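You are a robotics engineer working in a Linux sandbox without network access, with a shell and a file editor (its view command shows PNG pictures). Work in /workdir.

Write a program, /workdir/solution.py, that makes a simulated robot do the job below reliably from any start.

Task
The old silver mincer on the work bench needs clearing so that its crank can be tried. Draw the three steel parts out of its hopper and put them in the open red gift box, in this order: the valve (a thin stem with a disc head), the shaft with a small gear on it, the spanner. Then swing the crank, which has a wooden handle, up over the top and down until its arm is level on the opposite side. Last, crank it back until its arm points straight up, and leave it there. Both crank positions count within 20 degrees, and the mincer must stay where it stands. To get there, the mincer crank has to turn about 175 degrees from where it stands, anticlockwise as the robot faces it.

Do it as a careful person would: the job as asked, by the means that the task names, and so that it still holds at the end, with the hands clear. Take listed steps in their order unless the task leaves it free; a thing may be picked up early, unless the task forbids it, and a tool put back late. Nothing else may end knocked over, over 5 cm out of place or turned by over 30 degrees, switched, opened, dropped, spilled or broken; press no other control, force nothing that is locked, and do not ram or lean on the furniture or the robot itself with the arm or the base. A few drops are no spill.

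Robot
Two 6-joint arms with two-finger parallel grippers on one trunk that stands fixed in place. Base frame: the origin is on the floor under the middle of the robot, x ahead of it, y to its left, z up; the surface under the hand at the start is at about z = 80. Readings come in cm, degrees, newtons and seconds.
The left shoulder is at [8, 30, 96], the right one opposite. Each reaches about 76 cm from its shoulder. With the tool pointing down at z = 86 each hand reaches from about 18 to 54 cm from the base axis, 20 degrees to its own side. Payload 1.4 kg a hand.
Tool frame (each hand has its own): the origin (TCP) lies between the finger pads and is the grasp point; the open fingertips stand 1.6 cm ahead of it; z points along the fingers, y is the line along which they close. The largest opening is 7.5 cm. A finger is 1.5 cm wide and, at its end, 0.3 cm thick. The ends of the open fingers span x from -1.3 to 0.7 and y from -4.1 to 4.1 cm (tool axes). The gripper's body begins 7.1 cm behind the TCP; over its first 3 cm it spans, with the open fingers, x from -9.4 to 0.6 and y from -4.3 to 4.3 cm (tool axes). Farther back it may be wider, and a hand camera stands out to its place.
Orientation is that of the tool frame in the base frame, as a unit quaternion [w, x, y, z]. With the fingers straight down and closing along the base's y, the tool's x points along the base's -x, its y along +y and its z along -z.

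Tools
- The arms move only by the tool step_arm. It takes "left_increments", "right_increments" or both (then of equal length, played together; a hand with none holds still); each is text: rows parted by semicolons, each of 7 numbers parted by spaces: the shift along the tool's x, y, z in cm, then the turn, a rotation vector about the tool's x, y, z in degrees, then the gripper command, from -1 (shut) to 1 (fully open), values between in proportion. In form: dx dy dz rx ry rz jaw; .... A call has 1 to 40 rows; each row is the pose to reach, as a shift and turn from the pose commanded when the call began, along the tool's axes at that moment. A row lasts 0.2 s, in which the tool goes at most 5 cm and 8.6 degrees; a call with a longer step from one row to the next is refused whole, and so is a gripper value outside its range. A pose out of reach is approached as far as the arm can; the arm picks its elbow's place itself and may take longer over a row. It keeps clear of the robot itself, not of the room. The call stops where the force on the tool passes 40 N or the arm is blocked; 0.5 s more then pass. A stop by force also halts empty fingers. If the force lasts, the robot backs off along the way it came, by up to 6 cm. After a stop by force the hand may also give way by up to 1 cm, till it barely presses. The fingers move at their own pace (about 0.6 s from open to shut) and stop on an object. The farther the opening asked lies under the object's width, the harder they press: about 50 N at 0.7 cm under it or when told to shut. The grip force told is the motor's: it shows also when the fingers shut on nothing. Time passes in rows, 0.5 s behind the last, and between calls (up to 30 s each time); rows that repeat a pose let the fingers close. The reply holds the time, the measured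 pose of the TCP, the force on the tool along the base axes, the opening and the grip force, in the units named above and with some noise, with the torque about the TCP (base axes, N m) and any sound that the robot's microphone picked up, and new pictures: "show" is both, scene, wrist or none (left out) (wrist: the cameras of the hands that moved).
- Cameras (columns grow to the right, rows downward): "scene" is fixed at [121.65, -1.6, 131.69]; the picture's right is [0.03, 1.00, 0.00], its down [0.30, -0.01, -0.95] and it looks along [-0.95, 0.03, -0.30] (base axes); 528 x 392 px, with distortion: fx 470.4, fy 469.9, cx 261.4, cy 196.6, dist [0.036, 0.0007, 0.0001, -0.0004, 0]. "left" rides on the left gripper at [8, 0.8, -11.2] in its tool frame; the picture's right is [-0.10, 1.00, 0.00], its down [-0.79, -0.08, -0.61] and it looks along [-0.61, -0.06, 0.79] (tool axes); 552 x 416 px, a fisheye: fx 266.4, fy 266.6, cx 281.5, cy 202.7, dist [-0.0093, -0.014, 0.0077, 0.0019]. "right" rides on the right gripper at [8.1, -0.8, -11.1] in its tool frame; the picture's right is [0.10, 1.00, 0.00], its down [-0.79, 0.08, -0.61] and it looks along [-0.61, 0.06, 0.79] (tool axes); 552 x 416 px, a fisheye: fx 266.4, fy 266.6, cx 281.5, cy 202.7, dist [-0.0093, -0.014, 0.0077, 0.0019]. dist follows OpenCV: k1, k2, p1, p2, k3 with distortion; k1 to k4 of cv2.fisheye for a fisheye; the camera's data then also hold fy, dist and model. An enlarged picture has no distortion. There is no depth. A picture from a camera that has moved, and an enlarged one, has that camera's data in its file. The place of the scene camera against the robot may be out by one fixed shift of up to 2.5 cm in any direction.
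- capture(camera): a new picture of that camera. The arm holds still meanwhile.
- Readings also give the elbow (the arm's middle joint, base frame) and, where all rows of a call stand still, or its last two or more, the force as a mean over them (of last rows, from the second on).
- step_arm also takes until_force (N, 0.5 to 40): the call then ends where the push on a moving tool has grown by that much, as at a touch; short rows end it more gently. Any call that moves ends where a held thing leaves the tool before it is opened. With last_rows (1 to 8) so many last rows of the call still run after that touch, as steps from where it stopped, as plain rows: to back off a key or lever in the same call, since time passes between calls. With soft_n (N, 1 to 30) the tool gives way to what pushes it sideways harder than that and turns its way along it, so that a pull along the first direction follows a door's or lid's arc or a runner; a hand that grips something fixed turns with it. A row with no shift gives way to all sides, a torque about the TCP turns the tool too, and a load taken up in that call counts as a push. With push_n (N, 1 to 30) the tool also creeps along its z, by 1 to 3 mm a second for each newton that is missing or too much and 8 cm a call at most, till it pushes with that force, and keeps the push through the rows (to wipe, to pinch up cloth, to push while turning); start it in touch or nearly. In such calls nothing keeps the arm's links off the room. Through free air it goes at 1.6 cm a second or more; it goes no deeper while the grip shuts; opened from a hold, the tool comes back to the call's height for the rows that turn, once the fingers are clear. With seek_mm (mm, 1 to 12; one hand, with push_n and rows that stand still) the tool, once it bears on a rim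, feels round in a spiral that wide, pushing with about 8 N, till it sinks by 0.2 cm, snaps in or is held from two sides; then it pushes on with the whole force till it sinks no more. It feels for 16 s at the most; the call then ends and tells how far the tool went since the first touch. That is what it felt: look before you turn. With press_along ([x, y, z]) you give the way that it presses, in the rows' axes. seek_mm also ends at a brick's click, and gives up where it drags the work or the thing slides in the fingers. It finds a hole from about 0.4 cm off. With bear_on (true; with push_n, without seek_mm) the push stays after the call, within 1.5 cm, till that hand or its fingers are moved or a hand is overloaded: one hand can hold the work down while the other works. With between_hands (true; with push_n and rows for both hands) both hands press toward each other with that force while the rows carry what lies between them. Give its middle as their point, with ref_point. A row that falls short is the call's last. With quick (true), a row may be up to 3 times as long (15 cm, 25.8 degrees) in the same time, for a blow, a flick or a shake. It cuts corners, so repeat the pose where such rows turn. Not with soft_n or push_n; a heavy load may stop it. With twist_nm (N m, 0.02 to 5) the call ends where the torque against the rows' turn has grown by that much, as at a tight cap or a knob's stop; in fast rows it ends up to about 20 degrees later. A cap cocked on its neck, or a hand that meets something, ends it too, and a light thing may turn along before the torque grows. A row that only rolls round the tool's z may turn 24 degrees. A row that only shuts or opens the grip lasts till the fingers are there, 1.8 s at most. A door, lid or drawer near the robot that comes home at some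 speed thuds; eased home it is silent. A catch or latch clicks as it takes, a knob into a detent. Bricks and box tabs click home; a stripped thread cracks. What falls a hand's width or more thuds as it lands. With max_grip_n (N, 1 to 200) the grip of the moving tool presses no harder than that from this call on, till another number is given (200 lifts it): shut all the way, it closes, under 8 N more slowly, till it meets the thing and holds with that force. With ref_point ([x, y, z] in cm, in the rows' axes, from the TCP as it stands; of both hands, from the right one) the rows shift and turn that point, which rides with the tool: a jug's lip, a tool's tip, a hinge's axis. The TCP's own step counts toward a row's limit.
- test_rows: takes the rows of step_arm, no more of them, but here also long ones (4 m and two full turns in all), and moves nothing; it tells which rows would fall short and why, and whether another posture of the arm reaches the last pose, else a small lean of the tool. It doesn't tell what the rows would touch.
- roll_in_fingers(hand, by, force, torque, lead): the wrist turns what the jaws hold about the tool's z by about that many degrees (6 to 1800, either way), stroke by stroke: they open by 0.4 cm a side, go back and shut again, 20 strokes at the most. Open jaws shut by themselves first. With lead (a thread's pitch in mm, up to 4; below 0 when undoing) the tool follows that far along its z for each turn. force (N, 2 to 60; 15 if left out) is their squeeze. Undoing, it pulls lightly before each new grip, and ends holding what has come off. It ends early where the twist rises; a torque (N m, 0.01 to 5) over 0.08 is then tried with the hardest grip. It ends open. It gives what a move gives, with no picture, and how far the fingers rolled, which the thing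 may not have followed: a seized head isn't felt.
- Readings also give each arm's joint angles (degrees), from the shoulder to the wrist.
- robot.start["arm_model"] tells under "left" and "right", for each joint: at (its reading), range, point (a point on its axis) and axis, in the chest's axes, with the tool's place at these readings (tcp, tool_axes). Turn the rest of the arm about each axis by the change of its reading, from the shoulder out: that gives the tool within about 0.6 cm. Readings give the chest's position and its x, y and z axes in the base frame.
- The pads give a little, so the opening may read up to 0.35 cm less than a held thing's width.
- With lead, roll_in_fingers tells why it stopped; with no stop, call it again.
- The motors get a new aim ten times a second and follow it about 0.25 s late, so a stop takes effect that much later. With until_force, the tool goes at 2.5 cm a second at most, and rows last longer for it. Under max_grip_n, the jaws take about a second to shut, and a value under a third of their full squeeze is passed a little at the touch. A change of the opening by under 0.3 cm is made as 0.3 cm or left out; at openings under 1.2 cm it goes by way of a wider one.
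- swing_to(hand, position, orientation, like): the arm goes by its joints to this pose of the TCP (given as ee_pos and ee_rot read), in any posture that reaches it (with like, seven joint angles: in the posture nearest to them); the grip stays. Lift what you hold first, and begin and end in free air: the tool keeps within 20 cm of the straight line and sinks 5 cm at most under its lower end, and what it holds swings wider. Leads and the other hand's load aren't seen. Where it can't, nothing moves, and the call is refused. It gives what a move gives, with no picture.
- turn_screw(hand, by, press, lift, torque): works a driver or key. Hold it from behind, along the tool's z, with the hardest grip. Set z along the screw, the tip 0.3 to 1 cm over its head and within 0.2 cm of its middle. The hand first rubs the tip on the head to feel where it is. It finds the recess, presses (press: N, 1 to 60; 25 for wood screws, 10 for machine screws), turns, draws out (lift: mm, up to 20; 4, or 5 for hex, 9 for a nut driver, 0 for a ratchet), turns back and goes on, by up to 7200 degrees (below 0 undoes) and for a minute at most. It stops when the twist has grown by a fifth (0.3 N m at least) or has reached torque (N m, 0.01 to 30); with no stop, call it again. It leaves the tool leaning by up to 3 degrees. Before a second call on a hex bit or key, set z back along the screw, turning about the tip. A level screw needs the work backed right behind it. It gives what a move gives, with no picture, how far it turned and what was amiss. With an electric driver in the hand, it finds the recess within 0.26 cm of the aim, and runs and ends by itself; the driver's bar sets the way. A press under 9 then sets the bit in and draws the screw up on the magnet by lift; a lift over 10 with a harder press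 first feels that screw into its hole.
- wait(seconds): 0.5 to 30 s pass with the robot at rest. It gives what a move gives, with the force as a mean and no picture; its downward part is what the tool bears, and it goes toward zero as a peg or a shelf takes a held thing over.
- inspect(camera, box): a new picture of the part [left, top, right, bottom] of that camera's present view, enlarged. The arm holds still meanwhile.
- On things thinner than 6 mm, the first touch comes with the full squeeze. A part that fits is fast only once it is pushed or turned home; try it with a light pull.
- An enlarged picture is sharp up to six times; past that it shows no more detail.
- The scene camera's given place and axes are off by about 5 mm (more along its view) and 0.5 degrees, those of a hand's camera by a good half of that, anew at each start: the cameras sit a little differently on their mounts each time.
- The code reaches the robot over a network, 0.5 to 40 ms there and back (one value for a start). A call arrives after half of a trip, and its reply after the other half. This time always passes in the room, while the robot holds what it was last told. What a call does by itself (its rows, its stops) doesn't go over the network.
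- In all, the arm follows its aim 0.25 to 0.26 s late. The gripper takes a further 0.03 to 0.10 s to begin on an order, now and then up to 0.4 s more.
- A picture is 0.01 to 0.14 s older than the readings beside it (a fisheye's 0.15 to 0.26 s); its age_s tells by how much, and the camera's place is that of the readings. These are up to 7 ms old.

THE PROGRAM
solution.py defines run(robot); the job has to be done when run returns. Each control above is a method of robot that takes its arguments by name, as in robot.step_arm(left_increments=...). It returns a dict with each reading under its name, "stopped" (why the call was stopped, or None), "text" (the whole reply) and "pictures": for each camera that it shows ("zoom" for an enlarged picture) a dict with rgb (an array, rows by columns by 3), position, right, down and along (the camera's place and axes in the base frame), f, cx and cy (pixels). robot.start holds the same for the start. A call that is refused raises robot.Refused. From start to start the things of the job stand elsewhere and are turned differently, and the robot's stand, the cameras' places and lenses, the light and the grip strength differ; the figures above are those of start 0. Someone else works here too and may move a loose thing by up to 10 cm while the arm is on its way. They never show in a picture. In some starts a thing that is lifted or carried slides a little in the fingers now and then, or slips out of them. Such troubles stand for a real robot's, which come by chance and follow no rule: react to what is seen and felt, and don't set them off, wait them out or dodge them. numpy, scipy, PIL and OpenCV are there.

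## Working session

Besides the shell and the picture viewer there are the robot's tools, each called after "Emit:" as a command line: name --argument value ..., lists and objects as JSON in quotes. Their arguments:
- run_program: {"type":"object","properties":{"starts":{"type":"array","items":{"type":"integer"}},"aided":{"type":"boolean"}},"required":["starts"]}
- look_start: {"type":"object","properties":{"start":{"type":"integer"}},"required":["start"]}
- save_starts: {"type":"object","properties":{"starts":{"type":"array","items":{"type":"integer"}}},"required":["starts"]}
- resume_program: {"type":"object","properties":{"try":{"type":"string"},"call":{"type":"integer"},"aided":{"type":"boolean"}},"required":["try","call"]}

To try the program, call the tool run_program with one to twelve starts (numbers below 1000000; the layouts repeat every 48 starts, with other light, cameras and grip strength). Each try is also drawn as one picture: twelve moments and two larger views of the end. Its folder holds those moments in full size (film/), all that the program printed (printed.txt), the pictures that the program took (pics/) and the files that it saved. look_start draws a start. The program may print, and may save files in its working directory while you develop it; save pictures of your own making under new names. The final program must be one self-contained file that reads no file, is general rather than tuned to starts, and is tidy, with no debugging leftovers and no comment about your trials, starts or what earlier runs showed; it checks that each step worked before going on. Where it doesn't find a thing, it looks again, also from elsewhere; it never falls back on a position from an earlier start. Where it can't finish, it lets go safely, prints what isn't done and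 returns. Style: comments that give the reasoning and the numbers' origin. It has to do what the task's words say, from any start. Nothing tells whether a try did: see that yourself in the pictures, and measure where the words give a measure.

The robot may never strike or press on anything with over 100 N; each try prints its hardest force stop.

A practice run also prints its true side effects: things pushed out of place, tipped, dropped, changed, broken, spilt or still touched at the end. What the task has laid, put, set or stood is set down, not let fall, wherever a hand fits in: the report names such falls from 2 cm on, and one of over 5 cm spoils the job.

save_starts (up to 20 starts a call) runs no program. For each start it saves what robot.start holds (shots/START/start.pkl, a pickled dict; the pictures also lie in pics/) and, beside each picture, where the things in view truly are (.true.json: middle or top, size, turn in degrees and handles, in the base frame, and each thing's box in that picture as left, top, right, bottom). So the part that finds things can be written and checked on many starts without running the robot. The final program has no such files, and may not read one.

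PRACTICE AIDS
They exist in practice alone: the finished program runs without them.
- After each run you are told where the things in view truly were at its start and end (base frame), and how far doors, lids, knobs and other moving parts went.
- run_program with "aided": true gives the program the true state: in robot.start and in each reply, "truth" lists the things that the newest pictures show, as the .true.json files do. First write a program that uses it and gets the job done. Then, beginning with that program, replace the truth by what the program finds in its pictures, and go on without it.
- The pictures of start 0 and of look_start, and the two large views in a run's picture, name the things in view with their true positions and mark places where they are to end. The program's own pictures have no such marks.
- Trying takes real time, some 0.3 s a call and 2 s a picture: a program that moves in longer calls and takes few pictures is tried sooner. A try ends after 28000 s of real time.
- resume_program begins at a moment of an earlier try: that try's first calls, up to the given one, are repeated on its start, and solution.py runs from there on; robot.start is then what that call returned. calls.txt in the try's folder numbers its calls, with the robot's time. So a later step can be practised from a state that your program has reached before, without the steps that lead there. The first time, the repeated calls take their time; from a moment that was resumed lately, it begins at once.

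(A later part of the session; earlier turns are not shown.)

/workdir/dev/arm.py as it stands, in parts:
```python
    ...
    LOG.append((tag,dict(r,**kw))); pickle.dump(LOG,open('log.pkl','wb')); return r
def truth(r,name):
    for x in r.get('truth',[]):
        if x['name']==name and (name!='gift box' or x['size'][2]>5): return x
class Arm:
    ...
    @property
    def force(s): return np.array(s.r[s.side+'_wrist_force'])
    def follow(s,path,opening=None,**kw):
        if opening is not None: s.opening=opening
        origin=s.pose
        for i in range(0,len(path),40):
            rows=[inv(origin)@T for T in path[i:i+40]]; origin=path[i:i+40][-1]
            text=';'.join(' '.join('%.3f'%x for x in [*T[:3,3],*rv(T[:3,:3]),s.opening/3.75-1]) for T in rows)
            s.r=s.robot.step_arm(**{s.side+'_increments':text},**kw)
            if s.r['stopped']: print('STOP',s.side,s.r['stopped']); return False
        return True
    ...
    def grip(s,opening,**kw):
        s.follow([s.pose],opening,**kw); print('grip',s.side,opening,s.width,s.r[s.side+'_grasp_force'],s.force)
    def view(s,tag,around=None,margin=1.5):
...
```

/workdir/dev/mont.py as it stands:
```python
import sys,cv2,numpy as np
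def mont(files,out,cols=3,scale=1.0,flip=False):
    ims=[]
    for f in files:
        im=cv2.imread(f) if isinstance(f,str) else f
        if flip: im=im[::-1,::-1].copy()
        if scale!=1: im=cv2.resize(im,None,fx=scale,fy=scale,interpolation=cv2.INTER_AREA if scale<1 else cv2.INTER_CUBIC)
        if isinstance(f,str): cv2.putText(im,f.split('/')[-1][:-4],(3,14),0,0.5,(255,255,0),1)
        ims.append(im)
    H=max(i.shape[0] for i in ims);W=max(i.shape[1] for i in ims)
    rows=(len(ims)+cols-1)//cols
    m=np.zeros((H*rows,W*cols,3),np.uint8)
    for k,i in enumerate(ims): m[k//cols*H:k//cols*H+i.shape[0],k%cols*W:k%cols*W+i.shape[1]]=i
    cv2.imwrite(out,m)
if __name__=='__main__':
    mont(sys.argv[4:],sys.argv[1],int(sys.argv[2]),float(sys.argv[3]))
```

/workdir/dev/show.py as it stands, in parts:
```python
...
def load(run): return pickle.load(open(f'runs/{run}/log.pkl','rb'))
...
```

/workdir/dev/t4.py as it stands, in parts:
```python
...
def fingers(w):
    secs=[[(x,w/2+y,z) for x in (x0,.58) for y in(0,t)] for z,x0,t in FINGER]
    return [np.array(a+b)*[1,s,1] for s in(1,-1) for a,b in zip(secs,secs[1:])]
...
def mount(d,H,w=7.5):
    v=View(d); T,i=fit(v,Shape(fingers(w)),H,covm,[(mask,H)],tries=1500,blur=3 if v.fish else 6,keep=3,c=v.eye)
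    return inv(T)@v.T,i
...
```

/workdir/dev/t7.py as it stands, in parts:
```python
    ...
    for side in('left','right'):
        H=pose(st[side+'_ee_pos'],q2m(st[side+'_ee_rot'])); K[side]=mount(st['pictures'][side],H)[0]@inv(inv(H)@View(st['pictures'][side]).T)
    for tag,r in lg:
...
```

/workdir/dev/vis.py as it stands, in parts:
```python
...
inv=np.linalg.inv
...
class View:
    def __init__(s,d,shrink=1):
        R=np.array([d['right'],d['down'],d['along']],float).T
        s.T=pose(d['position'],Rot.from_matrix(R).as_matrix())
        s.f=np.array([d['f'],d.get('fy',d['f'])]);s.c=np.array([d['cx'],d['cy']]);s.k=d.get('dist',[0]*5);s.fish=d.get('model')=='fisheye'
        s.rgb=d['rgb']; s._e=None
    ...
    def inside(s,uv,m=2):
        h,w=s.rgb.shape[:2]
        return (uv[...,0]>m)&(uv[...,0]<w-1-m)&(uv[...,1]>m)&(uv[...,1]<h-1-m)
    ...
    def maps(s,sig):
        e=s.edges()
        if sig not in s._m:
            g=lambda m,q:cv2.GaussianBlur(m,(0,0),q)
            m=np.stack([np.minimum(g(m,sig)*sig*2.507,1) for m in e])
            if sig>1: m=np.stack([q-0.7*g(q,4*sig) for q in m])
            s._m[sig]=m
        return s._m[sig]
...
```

```bash
mkdir -p /workdir/src && cd /workdir/src && cat > a_geometry.py <<'EOF'
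import cv2
import numpy as np
from numpy.linalg import inv, norm
from scipy.spatial import ConvexHull
from scipy.spatial.transform import Rotation

# ------------------------------------------------------------------ geometry
# Lengths are in cm and angles in degrees; a pose is a 4 x 4 matrix.

X, Y, Z = np.eye(3)


def unit(v):
    return v / (norm(v, axis=-1, keepdims=True) + 1e-12)


def rot(axis, degrees):
    return Rotation.from_rotvec(unit(axis) * np.radians(degrees)).as_matrix()


def turn_of(R):
    """The rotation vector of R, in degrees."""
    return np.degrees(Rotation.from_matrix(R).as_rotvec())


def pose(position=(0, 0, 0), R=np.eye(3)):
    T = np.eye(4)
    T[:3, :3], T[:3, 3] = R, position
    return T


def apply(T, points):
    return np.asarray(points, float) @ T[:3, :3].T + T[:3, 3]


def shifted(T, by):
    return pose(by) @ T


def backed(T, distance):
    """The tool pose T, drawn back along its fingers."""
    return T @ pose([0, 0, -distance])


def nudged(T, d, centre):
    """T turned by the rotation vector d[3:] (radians) about centre and shifted by d[:3]."""
    R = Rotation.from_rotvec(d[3:]).as_matrix()
    return pose(centre + d[:3] - R @ centre, R) @ T


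def nudge_between(A, B, centre):
    """The nudge about centre that takes A to B."""
    E = B @ inv(A)
    return np.r_[apply(E, centre) - centre, np.radians(turn_of(E[:3, :3]))]


def spread(shift, turn, centre, pivot=None, axes=np.eye(3)):
    """Covariance of a nudge about centre, from standard deviations along and about axes through pivot."""
    lever = np.zeros(3) if pivot is None else centre - pivot
    A = np.block([[axes, np.cross(axes.T, lever).T], [np.zeros((3, 3)), axes]])
    return A @ np.diag(np.r_[shift * np.ones(3), np.radians(turn) * np.ones(3)] ** 2) @ A.T


def line(A, B, step, turn=6.0):
    """Poses on the straight way from A to B, without A."""
    by = turn_of(A[:3, :3].T @ B[:3, :3])
    shift = B[:3, 3] - A[:3, 3]
    n = int(max(1, np.ceil(norm(shift) / step), np.ceil(norm(by) / turn)))
    return [pose(A[:3, 3] + shift * k / n, A[:3, :3] @ rot(by, norm(by) * k / n)) for k in range(1, n + 1)]


def pointing(heading, tilt, roll=0):
    """Tool axes with the fingers tilted up from straight down (90 is level) toward a heading."""
    return rot(Z, heading) @ rot(Y, -tilt) @ np.diag([-1.0, 1.0, -1.0]) @ rot(Z, roll)


def lathe(profile, sides=12):
    """Corners of a body of revolution about z, from (z, radius) pairs."""
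    angles = np.arange(sides) * 2 * np.pi / sides
    grow = 2 / (1 + np.cos(np.pi / sides))  # so that the polygon is as wide as the circle on average
    return np.array([[grow * r * np.cos(a), grow * r * np.sin(a), z] for z, r in profile for a in angles])


def plate(outline, thickness):
    """Corners of a plate in the yz plane, from (z, y) pairs."""
    return np.array([[x, y, z] for z, y in outline for x in (-thickness / 2, thickness / 2)])


def block(low, high):
    return np.array([[x, y, z] for x in (low[0], high[0]) for y in (low[1], high[1]) for z in (low[2], high[2])])


def placed(T, pieces):
    return [apply(T, piece) for piece in pieces]


class Shape:
    """A union of convex pieces, each given by its corners."""

    def __init__(self, pieces):
        self.pieces = pieces
        self.corners = np.vstack(pieces)
        self.faces, edges = [], []
        for corners in pieces:
            hull = ConvexHull(corners)
            planes = hull.equations
            self.faces.append(planes[np.unique(planes.round(4), axis=0, return_index=True)[1]])
            for i, (triangle, neighbours) in enumerate(zip(hull.simplices, hull.neighbors)):
                for k, j in enumerate(neighbours):
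                    if j > i and planes[i, :3] @ planes[j, :3] < 0.99999:
                        a, b = np.delete(triangle, k)
                        edges.append([corners[a], corners[b], planes[i, :3], planes[j, :3]])
        self.edges = np.array(edges)  # two ends and the normals of the two faces

    def first_hit(self, eye, rays):
        """How far each ray from eye goes until it meets the shape."""
        nearest = np.full(len(rays), np.inf)
        for planes in self.faces:
            slope = rays @ planes[:, :3].T
            t = -(planes[:, :3] @ eye + planes[:, 3]) / np.where(np.abs(slope) < 1e-9, 1e-9, slope)
            enter, leave = np.where(slope < 0, t, 0).max(1), np.where(slope >= 0, t, np.inf).min(1)
            nearest = np.where(enter < leave, np.minimum(nearest, enter), nearest)
        return nearest

    def distance(self, points):
        """A lower bound of each point's distance from the shape, negative inside."""
        return np.min([(points @ planes[:, :3].T + planes[:, 3]).max(-1) for planes in self.faces], axis=0)

    def wire(self, step):
        """Points along all edges, about step apart."""
        points = np.vstack([np.linspace(a, b, 2 + int(norm(b - a) / step)) for a, b, _, _ in self.edges])
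        return points[np.unique((2 * points / step).round(), axis=0, return_index=True)[1]]

    def outline(self, eye, step):
        """Points on the pieces' outlines as seen from eye, step radians apart, and their directions."""
        a, b, n1, n2 = self.edges.transpose(1, 0, 2)
        rim = ((eye - a) * n1).sum(1) * ((eye - a) * n2).sum(1) < 0
        a, b, outward = a[rim], b[rim], (n1 + n2)[rim]
        lengths = norm(unit(b - eye) - unit(a - eye), axis=1)
        ends = np.cumsum(lengths)
        at = np.arange(step / 2, ends[-1], step)
        i = np.searchsorted(ends, at)
        points = b[i] + (a - b)[i] * ((ends[i] - at) / lengths[i])[:, None]
        along = unit((b - a)[i])
        aside = unit(np.cross(along, points - eye))
        aside *= np.sign((aside * outward[i]).sum(1))[:, None]
        # An outline shows only where the eye sees past it, which also drops the seams between pieces.
        free = self.first_hit(eye, unit(points + 0.05 * aside - eye)) > norm(points - eye, axis=1) + 0.4
        return points[free], along[free]


EOF
cat > b_vision.py <<'EOF'
# -------------------------------------------------------------------- vision
# Bare steel takes the colour of whatever it mirrors, so things are found by their outlines: a shape's
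# outline is laid over the picture's edges and moved until the two agree.

BINS = 12  # edge directions, 15 degrees apart


class View:
    """A picture with its camera; correction moves the camera from where it is read to where it is."""

    def __init__(self, picture, correction=np.eye(4)):
        axes = np.array([picture["right"], picture["down"], picture["along"]], float).T
        self.pose = correction @ pose(picture["position"], Rotation.from_matrix(axes).as_matrix())
        self.rgb = picture["rgb"]
        self.focal = np.array([picture["f"], picture.get("fy", picture["f"])])
        self.centre = np.array([picture["cx"], picture["cy"]])
        self.fisheye = picture.get("model") == "fisheye"
        terms = picture.get("dist", [0, 0])[:4 if self.fisheye else 2]
        self.distortion = np.r_[terms[::-1], 1]  # a polynomial in the squared radius
        self.maps = {}

    @property
    def eye(self):
        return self.pose[:3, 3]

    def project(self, points):
        local = (points - self.eye) @ self.pose[:3, :3]
        off, depth = norm(local[..., :2], axis=-1, keepdims=True) + 1e-9, local[..., 2:]
        r = np.arctan2(off, depth) if self.fisheye else off / np.maximum(depth, 0.01)
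        r = r * np.polyval(self.distortion, np.minimum(r * r, 2))
        return self.centre + self.focal * local[..., :2] / off * r

    def rays(self, pixels):
        flat = (np.asarray(pixels, float) - self.centre) / self.focal
        r = off = norm(flat, axis=-1, keepdims=True) + 1e-9
        for _ in range(6):
            r = off / np.polyval(self.distortion, r * r)
        angle = r if self.fisheye else np.arctan(r)
        return np.concatenate([flat / off * np.sin(angle), np.cos(angle)], -1) @ self.pose[:3, :3].T

    def on_level(self, pixels, height):
        """Where the pixels' rays meet a level plane; rays that don't go down end far away."""
        rays = self.rays(pixels)
        return self.eye + rays * (height - self.eye[2]) / np.minimum(rays[..., 2:], -1e-3)

    def shows(self, pixels):
        return ((pixels > 2) & (pixels < np.array(self.rgb.shape[1::-1]) - 3)).all(-1)

    def read(self, image, pixels, *layer):
        """The image's values at the pixels, zero outside."""
        column, row = np.moveaxis(np.rint(pixels).astype(int), -1, 0)
        height, width = self.rgb.shape[:2]
        return image[(*layer, row.clip(0, height - 1), column.clip(0, width - 1))] * self.shows(pixels)

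    def thin_edges(self):
        """Edge strength from 0 to 1 for each direction, whatever the light and the grain."""
        image = blurred(np.log(self.rgb.astype(np.float32) + 25), 0.9)
        grey = image.mean(2, keepdims=True)
        image = grey + 2 * (image - grey)  # colour steps count double, as shadows make none
        gx, gy = cv2.Sobel(image, -1, 1, 0) / 8, cv2.Sobel(image, -1, 0, 1) / 8
        xx, yy, xy = (blurred(product.mean(2), 0.6) for product in (gx * gx, gy * gy, gx * gy))
        slope, angle = np.sqrt(np.hypot(xx - yy, 2 * xy)), np.arctan2(2 * xy, xx - yy) / 2
        rows, columns = np.indices(slope.shape, dtype=np.float32)
        before, after = (cv2.remap(slope, columns + k * np.cos(angle), rows + k * np.sin(angle), cv2.INTER_LINEAR)
                         for k in (-1, 1))
        grain = max(0.008, 2 * np.median(slope))
        strength = slope ** 2 / (slope ** 2 + grain ** 2 + 0.5 * blurred(slope ** 2, 4))
        strength *= (slope >= before) & (slope > after)
        return np.float32([strength * np.maximum(np.cos(2 * (angle - k * np.pi / BINS)), 0) ** 4
                           for k in range(BINS)])

    def edges(self, blur=0.7):
        """The edges, widened by blur pixels. Wide ones lose their local mean, so that clutter earns nothing."""
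        if not self.maps:
            self.maps[0] = self.thin_edges()
        if blur not in self.maps:
            layers = [np.minimum(blurred(layer, blur) * blur * np.sqrt(2 * np.pi), 1) for layer in self.maps[0]]
            if blur > 1:
                layers = [layer - 0.7 * blurred(layer, 4 * blur) for layer in layers]
            self.maps[blur] = np.float32(layers)
        return self.maps[blur]

    def clear_of(self, points, screens):
        """Which points no screen, a (shape, pose) pair, hides."""
        clear = np.ones(len(points), bool)
        for shape, T in screens:
            eye, local = apply(inv(T), self.eye), apply(inv(T), points)
            clear &= shape.first_hit(eye, unit(local - eye)) > norm(local - eye, axis=1)
        return clear


def blurred(image, sigma):
    return cv2.GaussianBlur(image, (0, 0), sigma)


class Match:
    """A shape's outline in a view, at the pose guess nudged by d about centre."""

    def __init__(self, view, shape, guess, centre, screens, d):
        self.view, self.shape, self.guess, self.centre, self.screens, self.d = view, shape, guess, centre, screens, d
        self.points = self.along = self.covariance = self.quality = self.score = self.count = None

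    @property
    def pose(self):
        return nudged(self.guess, self.d, self.centre)

    def sample(self, spacing):
        T = self.pose
        points, along = self.shape.outline(apply(inv(T), self.view.eye), spacing / self.view.focal[0])
        clear = self.view.clear_of(apply(T, points), self.screens)
        self.points, self.along = points[clear], along[clear]

    def trace(self):
        """The outline's points in the room and in the picture, their normals and those normals' bins."""
        T = self.pose
        points = apply(T, self.points)
        pixels = self.view.project(points)
        normals = unit(self.view.project(apply(T, self.points + 0.01 * self.along)) - pixels)[:, ::-1] * [1, -1]
        bins = np.rint(np.arctan2(normals[:, 1], normals[:, 0]) / np.pi * BINS).astype(int) % BINS
        return points, pixels, normals, bins

    def across(self, steps):
        """The edge strength on short lines across the outline."""
        _, pixels, normals, bins = self.trace()
        return self.view.read(self.view.edges(), pixels[:, None] + steps[:, None] * normals[:, None], bins[:, None])

    def refine(self, prior, reaches):
        """Gauss-Newton steps that draw each point to the edges within some pixels' reach of it."""
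        self.sample(4)
        for reach in reaches:
            points, pixels, normals, _ = self.trace()
            slide = np.stack([((self.view.project(points + 0.01 * axis) - pixels) * normals).sum(1) / 0.01
                              for axis in np.eye(3)], 1)
            J = np.hstack([slide, np.cross(points - self.centre - self.d[:3], slide)])
            step = 0.5 if reach < 2 else 1
            steps = np.arange(-np.ceil(3 * reach), np.ceil(3 * reach) + 0.1, step)
            pull = self.across(steps) ** 2 * np.exp(-steps ** 2 / (2 * reach ** 2)) * step
            total = pull.sum(1)
            weighted = J.T * total / (total + 0.15) / (4 + reach ** 2)  # a clear edge is good to 2 px
            self.covariance = inv(weighted @ J + prior)
            # The window shortens every offset by about a quarter, which the 1.3 makes up for.
            self.d = self.d + self.covariance @ (1.3 * weighted @ (pull @ steps / (total + 1e-9)) - prior @ self.d)
        found = self.across(np.array([-1.0, 0, 1])).max(1).sum()
        self.count = self.view.shows(self.trace()[1]).sum()
        self.quality = found / max(self.count, 1)
        self.score = found - 0.15 * self.count - self.d @ prior @ self.d / 2  # clutter alone gives 0.15 a point


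def fit(view, shape, guess, centre, doubt, screens=(), draws=4000, finalists=8):
    """The best Match near guess; doubt is the covariance of the nudge about centre."""
    prior, blur = inv(doubt), 4 if view.focal[0] < 500 else 7
    rough = Match(view, shape, guess, centre, screens, np.zeros(6))
    rough.sample(7)
    points, _, _, bins = rough.trace()
    nudges = np.random.default_rng(0).multivariate_normal(np.zeros(6), 1.4 * doubt, draws)
    scores = np.concatenate([
        view.read(view.edges(blur), view.project(points + d[..., :3] + np.cross(d[..., 3:], points - centre)),
                  bins).sum(1) for d in np.array_split(nudges[:, None], 1 + draws // 500)])
    scores -= ((nudges @ prior) * nudges).sum(1) / 2
    spots, chosen = view.project(centre + nudges[:, :3]), []
    for i in np.argsort(-scores)[:400]:  # no more than four finalists to a spot, so that rivals get their turn
        if len(chosen) < finalists and sum(norm(spots[i] - spots[j]) < 2 * blur for j in chosen) < 4:
            chosen.append(i)
    matches = [Match(view, shape, guess, centre, screens, nudges[i]) for i in chosen]
    for match in matches:
        match.refine(prior, [blur] * 3 + [0.7 * blur] * 3)
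        match.refine(prior, [2.5, 2.5, 2, 2, 1.5, 1.5, 1.2, 1.2])
    return max(matches, key=lambda match: match.score)


EOF
cat > c_things.py <<'EOF'
# -------------------------------------------------------------------- things
# All sizes were measured in enlarged pictures of the things, to about 0.5 mm.

BENCH = 80.0  # height of the bench's top


class Part:
    """A steel part. Its z runs from its middle to the head that stands out of the hopper, its x away
    from the robot through the spanner's flat side."""

    def __init__(self, name, pieces, middle, lean, socket, head, waist):
        self.name, self.shape = name, Shape(pieces)
        # The sockets stand in a row that is turned 25 degrees to the mincer, and lean along that row.
        self.seat = pose(middle, rot(Z, -25) @ rot(X, -lean))
        self.socket = socket  # z of the socket's mouth; what is below it can't be seen in the hopper
        self.bare = [np.maximum(piece, [-np.inf, -np.inf, socket]) for piece in pieces]
        self.head_at, self.head_width = head  # where the left hand holds it, and how wide it is there
        self.waist_at, self.waist_width = waist  # the same for the right hand


def spanner_pieces():
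    jaw = [(3.33, 0.6), (3.33, 1.17), (4.2, 1.12), (4.9, 0.82), (4.9, 0.6)]
    handle, neck = [(-4.9, 0.44), (1.54, 0.44)], [(1.54, 0.44), (2.69, 1.12), (3.33, 1.17)]
    mirrored = [[(z, -y) for z, y in outline] for outline in (handle, neck, jaw)]
    return [plate(outline, 0.4) for outline in (handle + mirrored[0], neck + mirrored[1], jaw, mirrored[2])]


# The spanner stands close before the valve's stem, so the valve is taken by the rim of its disc: the pads
# begin 0.6 cm below the grasp point, which leaves 0.55 cm both to the rim and to the spanner's jaw.
VALVE = Part("valve", [lathe([(-5.4, 0.27), (3.7, 0.27)]), lathe([(3.7, 0.27), (4.4, 0.45)]),
                       lathe([(4.4, 0.45), (4.87, 0.79)]), lathe([(4.87, 0.79), (5.1, 1.7), (5.4, 1.7)], 20)],
             middle=(8.1, 0.2, 7.1), lean=27, socket=-2.9, head=(5.05, 3.4), waist=(0.0, 0.54))
SHAFT = Part("shaft", [lathe([(-5.65, 0.45), (-1.65, 0.45)]), lathe([(-1.65, 0.6), (1.3, 0.6)]),
                       lathe([(-0.71, 1.18), (1.03, 1.18)], 16), lathe([(1.3, 0.36), (4.56, 0.36)]),
                       lathe([(4.56, 0.44), (5.65, 0.44)])],
             middle=(4.6, -3.3, 7.3), lean=-14.6, socket=-2.9, head=(3.4, 0.8), waist=(-0.3, 2.36))
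SPANNER = Part("spanner", spanner_pieces(),
               middle=(6.85, 0.15, 6.8), lean=9, socket=-2.3, head=(3.3, 2.34), waist=(-0.7, 0.4))
PARTS = [VALVE, SHAFT, SPANNER]

# The mincer's frame lies at the crank's pivot, with x along the crank's axis, away from the robot.
PIVOT_HEIGHT = 10.7
HOPPER_TOP = np.array([6.0, -1.0, 6.0])  # the middle of the hopper's mouth and of the parts in it
ALONG_X = pose(R=rot(Y, 90))


def hopper_pieces():
    """The hopper's wall in 24 staves, from its oval, slightly tilted mouth down to the barrel."""
    angles = np.linspace(0, 2 * np.pi, 25)
    circle = np.stack([np.cos(angles), np.sin(angles), 0 * angles], 1)
    mouth = pose([5.84, -0.42, 4.71], rot(Y, -4.1) @ rot(X, -1.6) @ rot(Z, -28.6))
    throat = pose([5.74, -0.54, 1.0], rot(Z, -28.6))
    rings = np.stack([apply(T, circle * [a - wall, b - wall, 0])
                      for T, a, b in ((mouth, 3.7, 4.81), (throat, 2.94, 3.9)) for wall in (0, 0.3)], 1)
    return [rings[i:i + 2].reshape(-1, 3) for i in range(24)]


BODY = hopper_pieces() + placed(ALONG_X, [lathe(profile, 16) for profile in (
    [(-0.72, 1.39), (0.47, 1.39)], [(0.5, 1.06), (1.45, 1.06)],  # hub and neck
    [(1.45, 1.68), (2.2, 2.32), (3.5, 2.89), (10.5, 2.9)], [(10.55, 3.41), (13.15, 3.41)])])  # barrel and ring

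# The crank's angle counts from level on the robot's right, up over the top (90) to level on its left (180).
CRANK_RADIUS = 17.28
CRANK_AT_REST = 5.7
HANDLE_TIP = -9.17
HANDLE_WIDTH = 2.34
CRANK = placed(pose([0, -CRANK_RADIUS, 0]) @ ALONG_X, [
    lathe([(HANDLE_TIP, 0.7), (-8, 1.09), (-6.5, 1.17), (-5, 1.17), (-3, 1.01), (-1.42, 0.81)], 16),
    lathe([(-1.42, 1.14), (-0.64, 1.14)], 16)]) + [
    np.vstack([block((-0.29, 0, -1.03), (0.11, 0, 1.03)),
               block((-1.17, -CRANK_RADIUS, -0.49), (-0.77, -CRANK_RADIUS, 0.49))])]


def crank_turn(angle):
    return pose(R=rot(X, -angle))


def mincer_shape(parts, angle):
    """The mincer with those parts in it and the crank at that angle, or without it for None."""
    crank = [] if angle is None else placed(crank_turn(angle), CRANK)
    return Shape(BODY + crank + [piece for part in parts for piece in placed(part.seat, part.bare)])


# The gift box's frame lies on the bench under its middle.
BOX_HALF, BOX_WALL, BOX_HEIGHT, BOX_FLOOR = 6.55, 0.25, 9.7, 0.7
BOX = Shape([block((BOX_HALF - BOX_WALL, -BOX_HALF, 0), (BOX_HALF, BOX_HALF, BOX_HEIGHT)) @ rot(Z, turn).T
             for turn in (0, 90, 180, 270)])

# A finger is a wedge with one flat side at x = 0.58; its sections are (z, x of the slanting side, thickness).
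FINGER = [(1.4, -0.53, 0.27), (0.5, -1.34, 0.37), (-1.5, -2.95, 0.76), (-4.2, -5.2, 1.9),
          (-4.8, -9.4, 2.7), (-6.3, -9.4, 2.7)]
PALM = [block((-9.4, -4.3, -9), (0.6, 4.3, -6.3)), lathe([(-20, 3), (-9, 3)]) - 4.41 * X]
CAMERA = [block((-1.5, -1.3, -12.8), (8, 1.3, -11.8)), block((7.2, -2, -14.1), (10.6, 2, -10.7))]


def finger_pieces(opening, sections=FINGER, margin=0.0):
    rings = [block((x - margin, opening / 2 - margin, z + margin), (0.58 + margin, opening / 2 + t + margin, z))
             for z, x, t in sections]
    return [np.vstack(pair) * [1, side, 1] for side in (1, -1) for pair in zip(rings, rings[1:])]


def hand_shape(opening):
    return Shape(finger_pieces(opening) + PALM + CAMERA)


EOF
cat > d_arms.py <<'EOF'
# ---------------------------------------------------------------------- arms
# Links and limits are those of robot.start["arm_model"], the limits drawn in by 2 degrees.

UPPER_ARM, FOREARM, WRIST = 26.39, 25.23, 7.4
WRIST_TO_TCP = np.array([4.41, 0, 16.62])
ZEROS = np.array([0, 90, 13.76, 76.29, 0, 0])  # the joints' readings with the arm stretched out level
LOWEST, HIGHEST = np.array([-148, -88, 2, -88, -88, -118]), np.array([148, 118, 175, 88, 88, 118])


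class Trouble(Exception):
    """A step can't be done."""


def solve_joints(base, T):
    """Joint angles for one or many tool poses, and by how many cm the arm could stretch farther."""
    R = T[..., :3, :3]
    wrist = T[..., :3, 3] - R @ WRIST_TO_TCP - base
    heading = np.arctan2(wrist[..., 1], wrist[..., 0])
    ahead = np.stack([np.cos(heading), np.sin(heading), 0 * heading], -1)
    x_side, y_side, z_side = ((R[..., k] * np.cross(Z, ahead)).sum(-1) for k in range(3))
    tilt = np.arctan2((R[..., 2] * ahead).sum(-1), -R[..., 2, 2])
    out = np.hypot(wrist[..., 0], wrist[..., 1]) - 2 - WRIST * np.sin(tilt)
    up = wrist[..., 2] + WRIST * np.cos(tilt)
    span = np.hypot(out, up)
    bend = np.arccos(((span ** 2 - UPPER_ARM ** 2 - FOREARM ** 2) / (2 * UPPER_ARM * FOREARM)).clip(-1, 1))
    rise = np.arctan2(up, out) + np.arctan2(FOREARM * np.sin(bend), UPPER_ARM + FOREARM * np.cos(bend))
    angles = [heading, -rise, bend, rise - bend - tilt, np.arcsin(z_side.clip(-1, 1)), np.arctan2(x_side, y_side)]
    return np.degrees(np.stack(angles, -1)) + ZEROS, UPPER_ARM + FOREARM - span


def tool_pose(base, joints):
    heading, drop, bend, nod, side, roll = joints - ZEROS
    tilt = -drop - bend - nod
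    reach = rot(Y, drop) @ X * UPPER_ARM + rot(Y, drop + bend) @ X * FOREARM - rot(Y, -tilt) @ Z * WRIST
    R = rot(Z, heading) @ rot(Y, -tilt) @ rot(X, side) @ pointing(0, 0, roll)
    return pose(base + rot(Z, heading) @ (2 * X + reach) + R @ WRIST_TO_TCP, R)


class Calibration:
    """A Kalman filter over both arms' joint offsets and the mincer's x, y, z and heading.

    The hands lie up to 2 cm and 6 degrees from their readings. One constant offset for each joint explains
    that to about 0.2 cm and 0.7 degrees, and every sight of a known shape tells something about them."""

    def __init__(self):
        self.state = np.zeros(16)
        self.covariance = np.diag(np.r_[[0.7, 2.2, 2.5, 2.5, 1.6, 2.2] * 2, 0, 0, 0, 0] ** 2)

    @property
    def mincer(self):
        return pose(self.state[12:15], rot(Z, self.state[15]))

    def put_mincer(self, T, shift, turn):
        self.state[12:] = [*T[:2, 3], BENCH + PIVOT_HEIGHT, turn_of(T[:3, :3])[2]]
        self.covariance[12:], self.covariance[:, 12:] = 0, 0
        self.covariance[14, 14] = 0.3 ** 2
        self.loosen_mincer(shift, turn)

    def loosen_mincer(self, shift, turn):
        self.covariance[12:, 12:] += np.diag(np.square([shift, shift, 0, turn]))

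    def effect(self, place, centre):
        """How each state nudges the pose that the function place gives."""
        before, columns = place(), []
        for i in range(len(self.state)):
            self.state[i] += 0.01
            columns.append(nudge_between(before, place(), centre) / 0.01)
            self.state[i] -= 0.01
        return np.array(columns).T

    def learn(self, J, doubt, match):
        gain = self.covariance @ J.T @ inv(doubt)
        self.state += gain @ match.d
        self.covariance -= gain @ (doubt - match.covariance) @ gain.T


class Arm:
    """One arm, steered in true poses: readings corrected by the calibration."""

    def __init__(self, robot, side, calibration):
        self.robot, self.side, self.calibration = robot, side, calibration
        self.base = np.array([6, 30 if side == "left" else -30, 96])
        self.slots = slice(0, 6) if side == "left" else slice(6, 12)
        self.reply, self.opening = robot.start, 7.5
        self.aim = self.joints  # the joint angles last commanded
        self.way = np.zeros(6)  # the direction in which each joint last turned
        self.lens = View(robot.start["pictures"][side], inv(self.reading))  # the camera in the tool's frame
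        self.mount = np.eye(4)
        self.calibrate_camera(robot.start["pictures"][side])

    @property
    def reading(self):
        w, x, y, z = self.reply[self.side + "_ee_rot"]
        return pose(self.reply[self.side + "_ee_pos"], Rotation.from_quat([x, y, z, w]).as_matrix())

    @property
    def joints(self):
        return solve_joints(self.base, self.reading)[0]

    @property
    def offsets(self):
        return self.calibration.state[self.slots]

    @property
    def pose(self):
        return tool_pose(self.base, self.joints + self.offsets)

    @property
    def width(self):
        return self.reply[self.side + "_width"]

    def slack(self, T):
        """How well poses are in reach, in cm of stretch or 8 degrees to a joint's limit; below 0 they aren't."""
        joints, spare = solve_joints(self.base, np.asarray(T))
        joints = joints - self.offsets
        return np.minimum(spare, np.minimum(joints - LOWEST, HIGHEST - joints).min(-1) / 8)

    def friction(self, joints):
        """By how many degrees each joint stops short of its aim; the shoulder's grows with its load."""
        drop, bend = np.radians(joints - ZEROS)[1:3]
        out = UPPER_ARM * np.cos(drop) + FOREARM * np.cos(drop + bend)
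        return np.array([0.2, max(0.3, 0.017 * out), 0.45, 0.45, 0.35, 0.27])

    def send(self, aims, **options):
        """Commands joint angles row by row. Tells whether that went without a stop."""
        poses = [tool_pose(self.base, self.aim)]
        for aim in aims:
            poses += line(poses[-1], tool_pose(self.base, aim), 4.8, 8.3)  # a row may go 5 cm and 8.6 degrees
        for first in range(0, len(poses) - 1, 40):
            rows = [inv(poses[first]) @ T for T in poses[first + 1:first + 41]]
            text = ";".join(" ".join("%.4f" % value for value in (*T[:3, 3], *turn_of(T[:3, :3]),
                                                                  self.opening / 3.75 - 1)) for T in rows)
            self.reply = self.robot.step_arm(**{self.side + "_increments": text}, **options)
            if self.reply["stopped"]:
                self.aim, self.way = self.joints, np.zeros(6)
                return False
        self.aim = aims[-1]
        return True

    def follow(self, path, **options):
        """Goes through true poses, each joint led by its friction so that it ends where it should."""
        at, aims = self.joints, []
        start, lead = at, self.aim - at
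        for goal in solve_joints(self.base, np.array(path))[0] - self.offsets:
            turning = np.abs(goal - at) > 0.07
            way = np.where(turning, np.sign(goal - at), self.way)
            # A joint that goes on a little the same way keeps the lead that it has just proved to need.
            anew = (way != self.way) | (np.abs(goal - start) > 3)
            lead = np.where(anew, way * self.friction(goal), lead)
            at, self.way = np.where(turning, goal, at), way
            aims.append(at + lead)
            aims[-1][2] = max(aims[-1][2], ZEROS[2] + 3)  # the elbow never goes through its straight place
        return self.send(aims, **options)

    def move(self, goal, step=3.0, within=None, **options):
        """Goes straight to goal, step cm a row, and corrects itself until it is within so many cm."""
        if self.slack(goal) < 0:
            raise Trouble("a pose is out of the %s arm's reach" % self.side)
        path = line(self.pose, goal, step)
        if self.slack(path).min() < 0:  # where the straight way leaves the reach, the joints' own way doesn't
            ends = self.joints + self.offsets, solve_joints(self.base, goal)[0]
            path = [tool_pose(self.base, joints) for joints in np.linspace(*ends, len(path) + 1)[1:]]
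        if not self.follow(path, **options):
            return False
        for _ in range(0 if within is None else 5):
            if norm(self.pose[:3, 3] - goal[:3, 3]) < within:
                break
            if not self.follow([goal], **options):
                return False
        return True

    def grip(self, opening, **options):
        self.opening = min(opening, 7.5)
        self.send([self.aim], **options)

    def holds(self, width):
        """Whether the shut fingers stand at a thing's width; the pads give by up to 0.35 cm."""
        return max(width - 0.6, 0.08) < self.width < width + 0.4

    def calibrate_camera(self, picture):
        """The camera sits some 3 mm and 0.3 degrees from its given place; the fingertips show where."""
        view = View(picture, inv(self.reading))
        roots = Shape([block((-12, -9, -9), (1, 9, -3.6))])
        match = fit(view, Shape(finger_pieces(self.width, FINGER[:4])), np.eye(4), view.eye,
                    spread(0.28, 0.3, view.eye), [(roots, np.eye(4))], draws=2500)
        self.mount = inv(match.pose)
        return match.quality

    def look(self, points=None, margin=1.5):
        """A new picture, enlarged to the given points with a margin in cm."""
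        if points is None:
            picture = self.robot.capture(camera=self.side)["pictures"][self.side]
        else:
            local = apply(inv(self.pose @ self.mount), points)
            pixels = self.lens.project(local)
            rim = margin * self.lens.focal[0] / norm(local.mean(0) - self.lens.eye)
            size = np.array(self.lens.rgb.shape[1::-1])
            low = (pixels.min(0) - rim).clip(0, size - 60)
            high = (pixels.max(0) + rim).clip(low + 60, size)
            picture = self.robot.inspect(camera=self.side, box=[int(v) for v in (*low, *high)])["pictures"]["zoom"]
        return View(picture, self.pose @ self.mount @ inv(self.reading))

    def screen(self):
        """The hand, as it hides things from a camera."""
        return Shape(finger_pieces(self.width, margin=0.12) + PALM), self.pose

    def sight(self, view, shape, place, centre, doubt=0, screens=(), good=0.3, **options):
        """Finds a shape near the pose that the function place gives and learns from it.
        Gives its pose, true to this hand as it stands now, or None."""
        calibration, hand = self.calibration, self.pose
        J = calibration.effect(place, centre) - calibration.effect(lambda: self.pose, centre)
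        doubt = doubt + J @ calibration.covariance @ J.T + spread(0.25, 0.9, centre, hand[:3, 3])
        match = fit(view, shape, place(), centre, doubt, [self.screen(), *screens], **options)
        if match.quality < good or match.count < 40:
            return None
        calibration.learn(J, doubt, match)
        view.pose = self.pose @ inv(hand) @ view.pose
        return self.pose @ inv(hand) @ match.pose


EOF
cat > z_debug.py <<'EOF'


# ======== development hooks (never part of the final file)
import pickle, time, os, traceback
np.set_printoptions(suppress=True, precision=2, linewidth=170)
_LOG = None; _N = [0]; _KEEP = []
def log(*a):
    global _LOG
    if _LOG is None: _LOG = open('log.txt', 'w')
    print(*a, file=_LOG, flush=True)
def overlay(view, items, flip=True):
    im = view.rgb[..., ::-1].copy()
    for shape, T, col, screens in items:
        m = Match(view, shape, T, np.zeros(3), screens, np.zeros(6)); m.sample(3)
        for u in m.trace()[1]:
            if 0 <= u[0] < im.shape[1] - 1 and 0 <= u[1] < im.shape[0] - 1: im[int(u[1] + .5), int(u[0] + .5)] = col
    return im[::-1, ::-1].copy() if flip else im
_fit = fit
def fit(view, shape, guess, centre, doubt, screens=(), **kw):
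    t = time.time(); m = _fit(view, shape, guess, centre, doubt, screens, **kw)
    who = [f.name for f in traceback.extract_stack()[:-1] if f.name not in ('sight', '<listcomp>', '<genexpr>')][-1]
    _N[0] += 1
    log('  fit %d %s q %.2f n %d score %.0f d %s %s chi %.1f (%.1fs)' % (_N[0], who, m.quality, m.count, m.score, m.d[:3], np.degrees(m.d[3:]), m.d @ inv(doubt) @ m.d, time.time() - t))
    if SAVE:
        im = overlay(view, [(shape, m.pose, (0, 255, 0), screens)])
        cv2.putText(im, '%d %s %.2f' % (_N[0], who, m.quality), (3, 14), 0, .5, (255, 255, 0), 1); cv2.imwrite('f%03d.jpg' % _N[0], im, [1, 93])
    return m
SAVE = __name__ != 'offline'
_send, _move, _look = Arm.send, Arm.move, Arm.look
_CALL = [0]
def send(self, aims, **kw):
    ok = _send(self, aims, **kw); r = self.reply; s = self.side
    snd = [l for l in r['text'].split('\n') if 'sound' in l.lower() or 'heard' in l.lower()]
    log('    %6.1f %s n%d p %s w %.2f/%.1f g %.0f F %s lead %s %s %s' % (r['clock'], s[0], len(aims), self.pose[:3, 3], self.width, self.opening, r[s + '_grasp_force'], np.array(r[s + '_wrist_force']), self.aim - self.joints, r['stopped'] or '', snd or ''))
    if r['stopped'] or snd: log(r['text'])
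    return ok
def move(self, goal, *a, **kw):
    ok = _move(self, goal, *a, **kw); e = nudge_between(goal, self.pose, goal[:3, 3])
    log('  move', self.side, traceback.extract_stack()[-2].name, goal[:3, 3], 'err', e[:3], '%.1f' % np.degrees(norm(e[3:])), 'slack %.1f' % self.slack(goal))
    return ok
def look(self, *a, **kw):
    v = _look(self, *a, **kw)
    if KEEP:
        _N[0] += 1
        pickle.dump(dict(view={k: x for k, x in v.__dict__.items() if k != 'maps'}, hand=self.pose, joints=self.joints, width=self.width, side=self.side, who=traceback.extract_stack()[-2].name, state=self.calibration.state.copy()), open('v%03d.pkl' % _N[0], 'wb'))
    return v
KEEP = True
Arm.send, Arm.move, Arm.look = send, move, look
def truth(r, name):
    for x in r.get('truth', []):
        if x['name'] == name and (name != 'gift box' or x['size'][2] > 5): return x
EOF
cd /workdir && cat > dev/lib.py <<'EOF'
"""load the sources for offline tests"""
import sys,glob,os,pickle,json
sys.path.insert(0,'/workdir/dev')
from mont import mont
_g={'__name__':'offline'}
for f in sorted(glob.glob('/workdir/src/[a-y]_*.py')): exec(compile(open(f).read(),f,'exec'),_g)
_src=open('/workdir/src/z_debug.py').read()
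exec(_src[_src.index('def overlay'):_src.index('_fit = fit')]+_src[_src.index('def truth'):],_g)
globals().update({k:v for k,v in _g.items() if not k.startswith('__')})
np.set_printoptions(suppress=True,precision=2,linewidth=170)
def start(s): return pickle.load(open(f'/workdir/shots/{s}/start.pkl','rb'))
def things(s):
    out={}
    for x in json.load(open(f'/workdir/shots/{s}/pics/000_scene.true.json'))['things']:
        if x['name']!='gift box' or x['size'][2]>5: out[x['name']]=x
    return out
def loadview(f):
    d=pickle.load(open(f,'rb')); v=View.__new__(View); v.__dict__.update(d['view'],maps={}); d['view']=v; return d
class Fake:
    def __init__(s,n): s.start=start(n)
EOF
cat > dev/u1.py <<'EOF'
from lib import *
import time
for s in (3,16,22):
    t=time.time();c=Calibration(); L=Arm(Fake(s),'left',c); R=Arm(Fake(s),'right',c)
    print(L.mount[:3,3],R.mount[:3,3],L.joints,np.abs(L.pose-L.reading).max(),time.time()-t)
print(things(3).keys()); print(things(3)['gift box'],things(3)['mincer crank'])
print(spread([1,2,3],[0,0,1],np.array([1.,0,0]),np.zeros(3))[1])
for q in ([10,40,80,20,-30,50.],[-40,70,30,-20,60,-100.]): print(solve_joints(L.base,tool_pose(L.base,np.array(q))))
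EOF
python dev/u1.py
```

```text
[-0.29 -0.06 -0.76] [ 0.13  0.23 -0.28] [-0.32 26.74 93.11 59.86 -0.34  0.25] 2.7839064387080725e-11 0.5744187831878662
[-0.3  -0.13  0.59] [ 0.26 -0.37 -0.62] [ 0.13 26.69 93.23 59.67  0.46  0.25] 2.7860380669153528e-11 0.5599393844604492
[-0.07 -0.18  0.32] [-0.24 -0.   -0.16] [ 0.24 26.7  92.75 60.83 -0.46  0.25] 2.8002489216305548e-11 0.5613987445831299
dict_keys(['engine valve', 'gift box', 'pinion shaft', 'old spanner', 'mincer crank', 'strap drawer', 'tag drawer', 'ribbon bracelet', 'leather key fob', 'brown fob key ring', 'mincer ornament', 'sponge', 'care card', 'mincer ring nut'])
{'name': 'gift box', 'centre': [54.0, -19.4, 84.8], 'size': [13.1, 13.1, 9.7], 'yaw': 82.0, 'tilt': 0, 'foot_top_z': [80.0, 89.7], 'box': [162, 285, 261, 395]} {'name': 'mincer crank', 'centre': [52.6, -6.6, 91.9], 'handles': [[49.9, -12.1, 92.4]], 'moves': 'turns', 'axis': [-1.0, 0.0, 0.0], 'pivot': [55.2, 5.1, 90.7], 'now': -56.8, 'shut_open': [0.0, 360.0], 'box': [216, 256, 310, 295]}
[0. 4. 0. 0. 0. 0.]
(array([ 10.,  40.,  80.,  20., -30.,  50.]), np.float64(8.382156803197397))
(array([ -40.,   70.,   30.,  -20.,   60., -100.]), np.float64(0.5172581065317559))
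```

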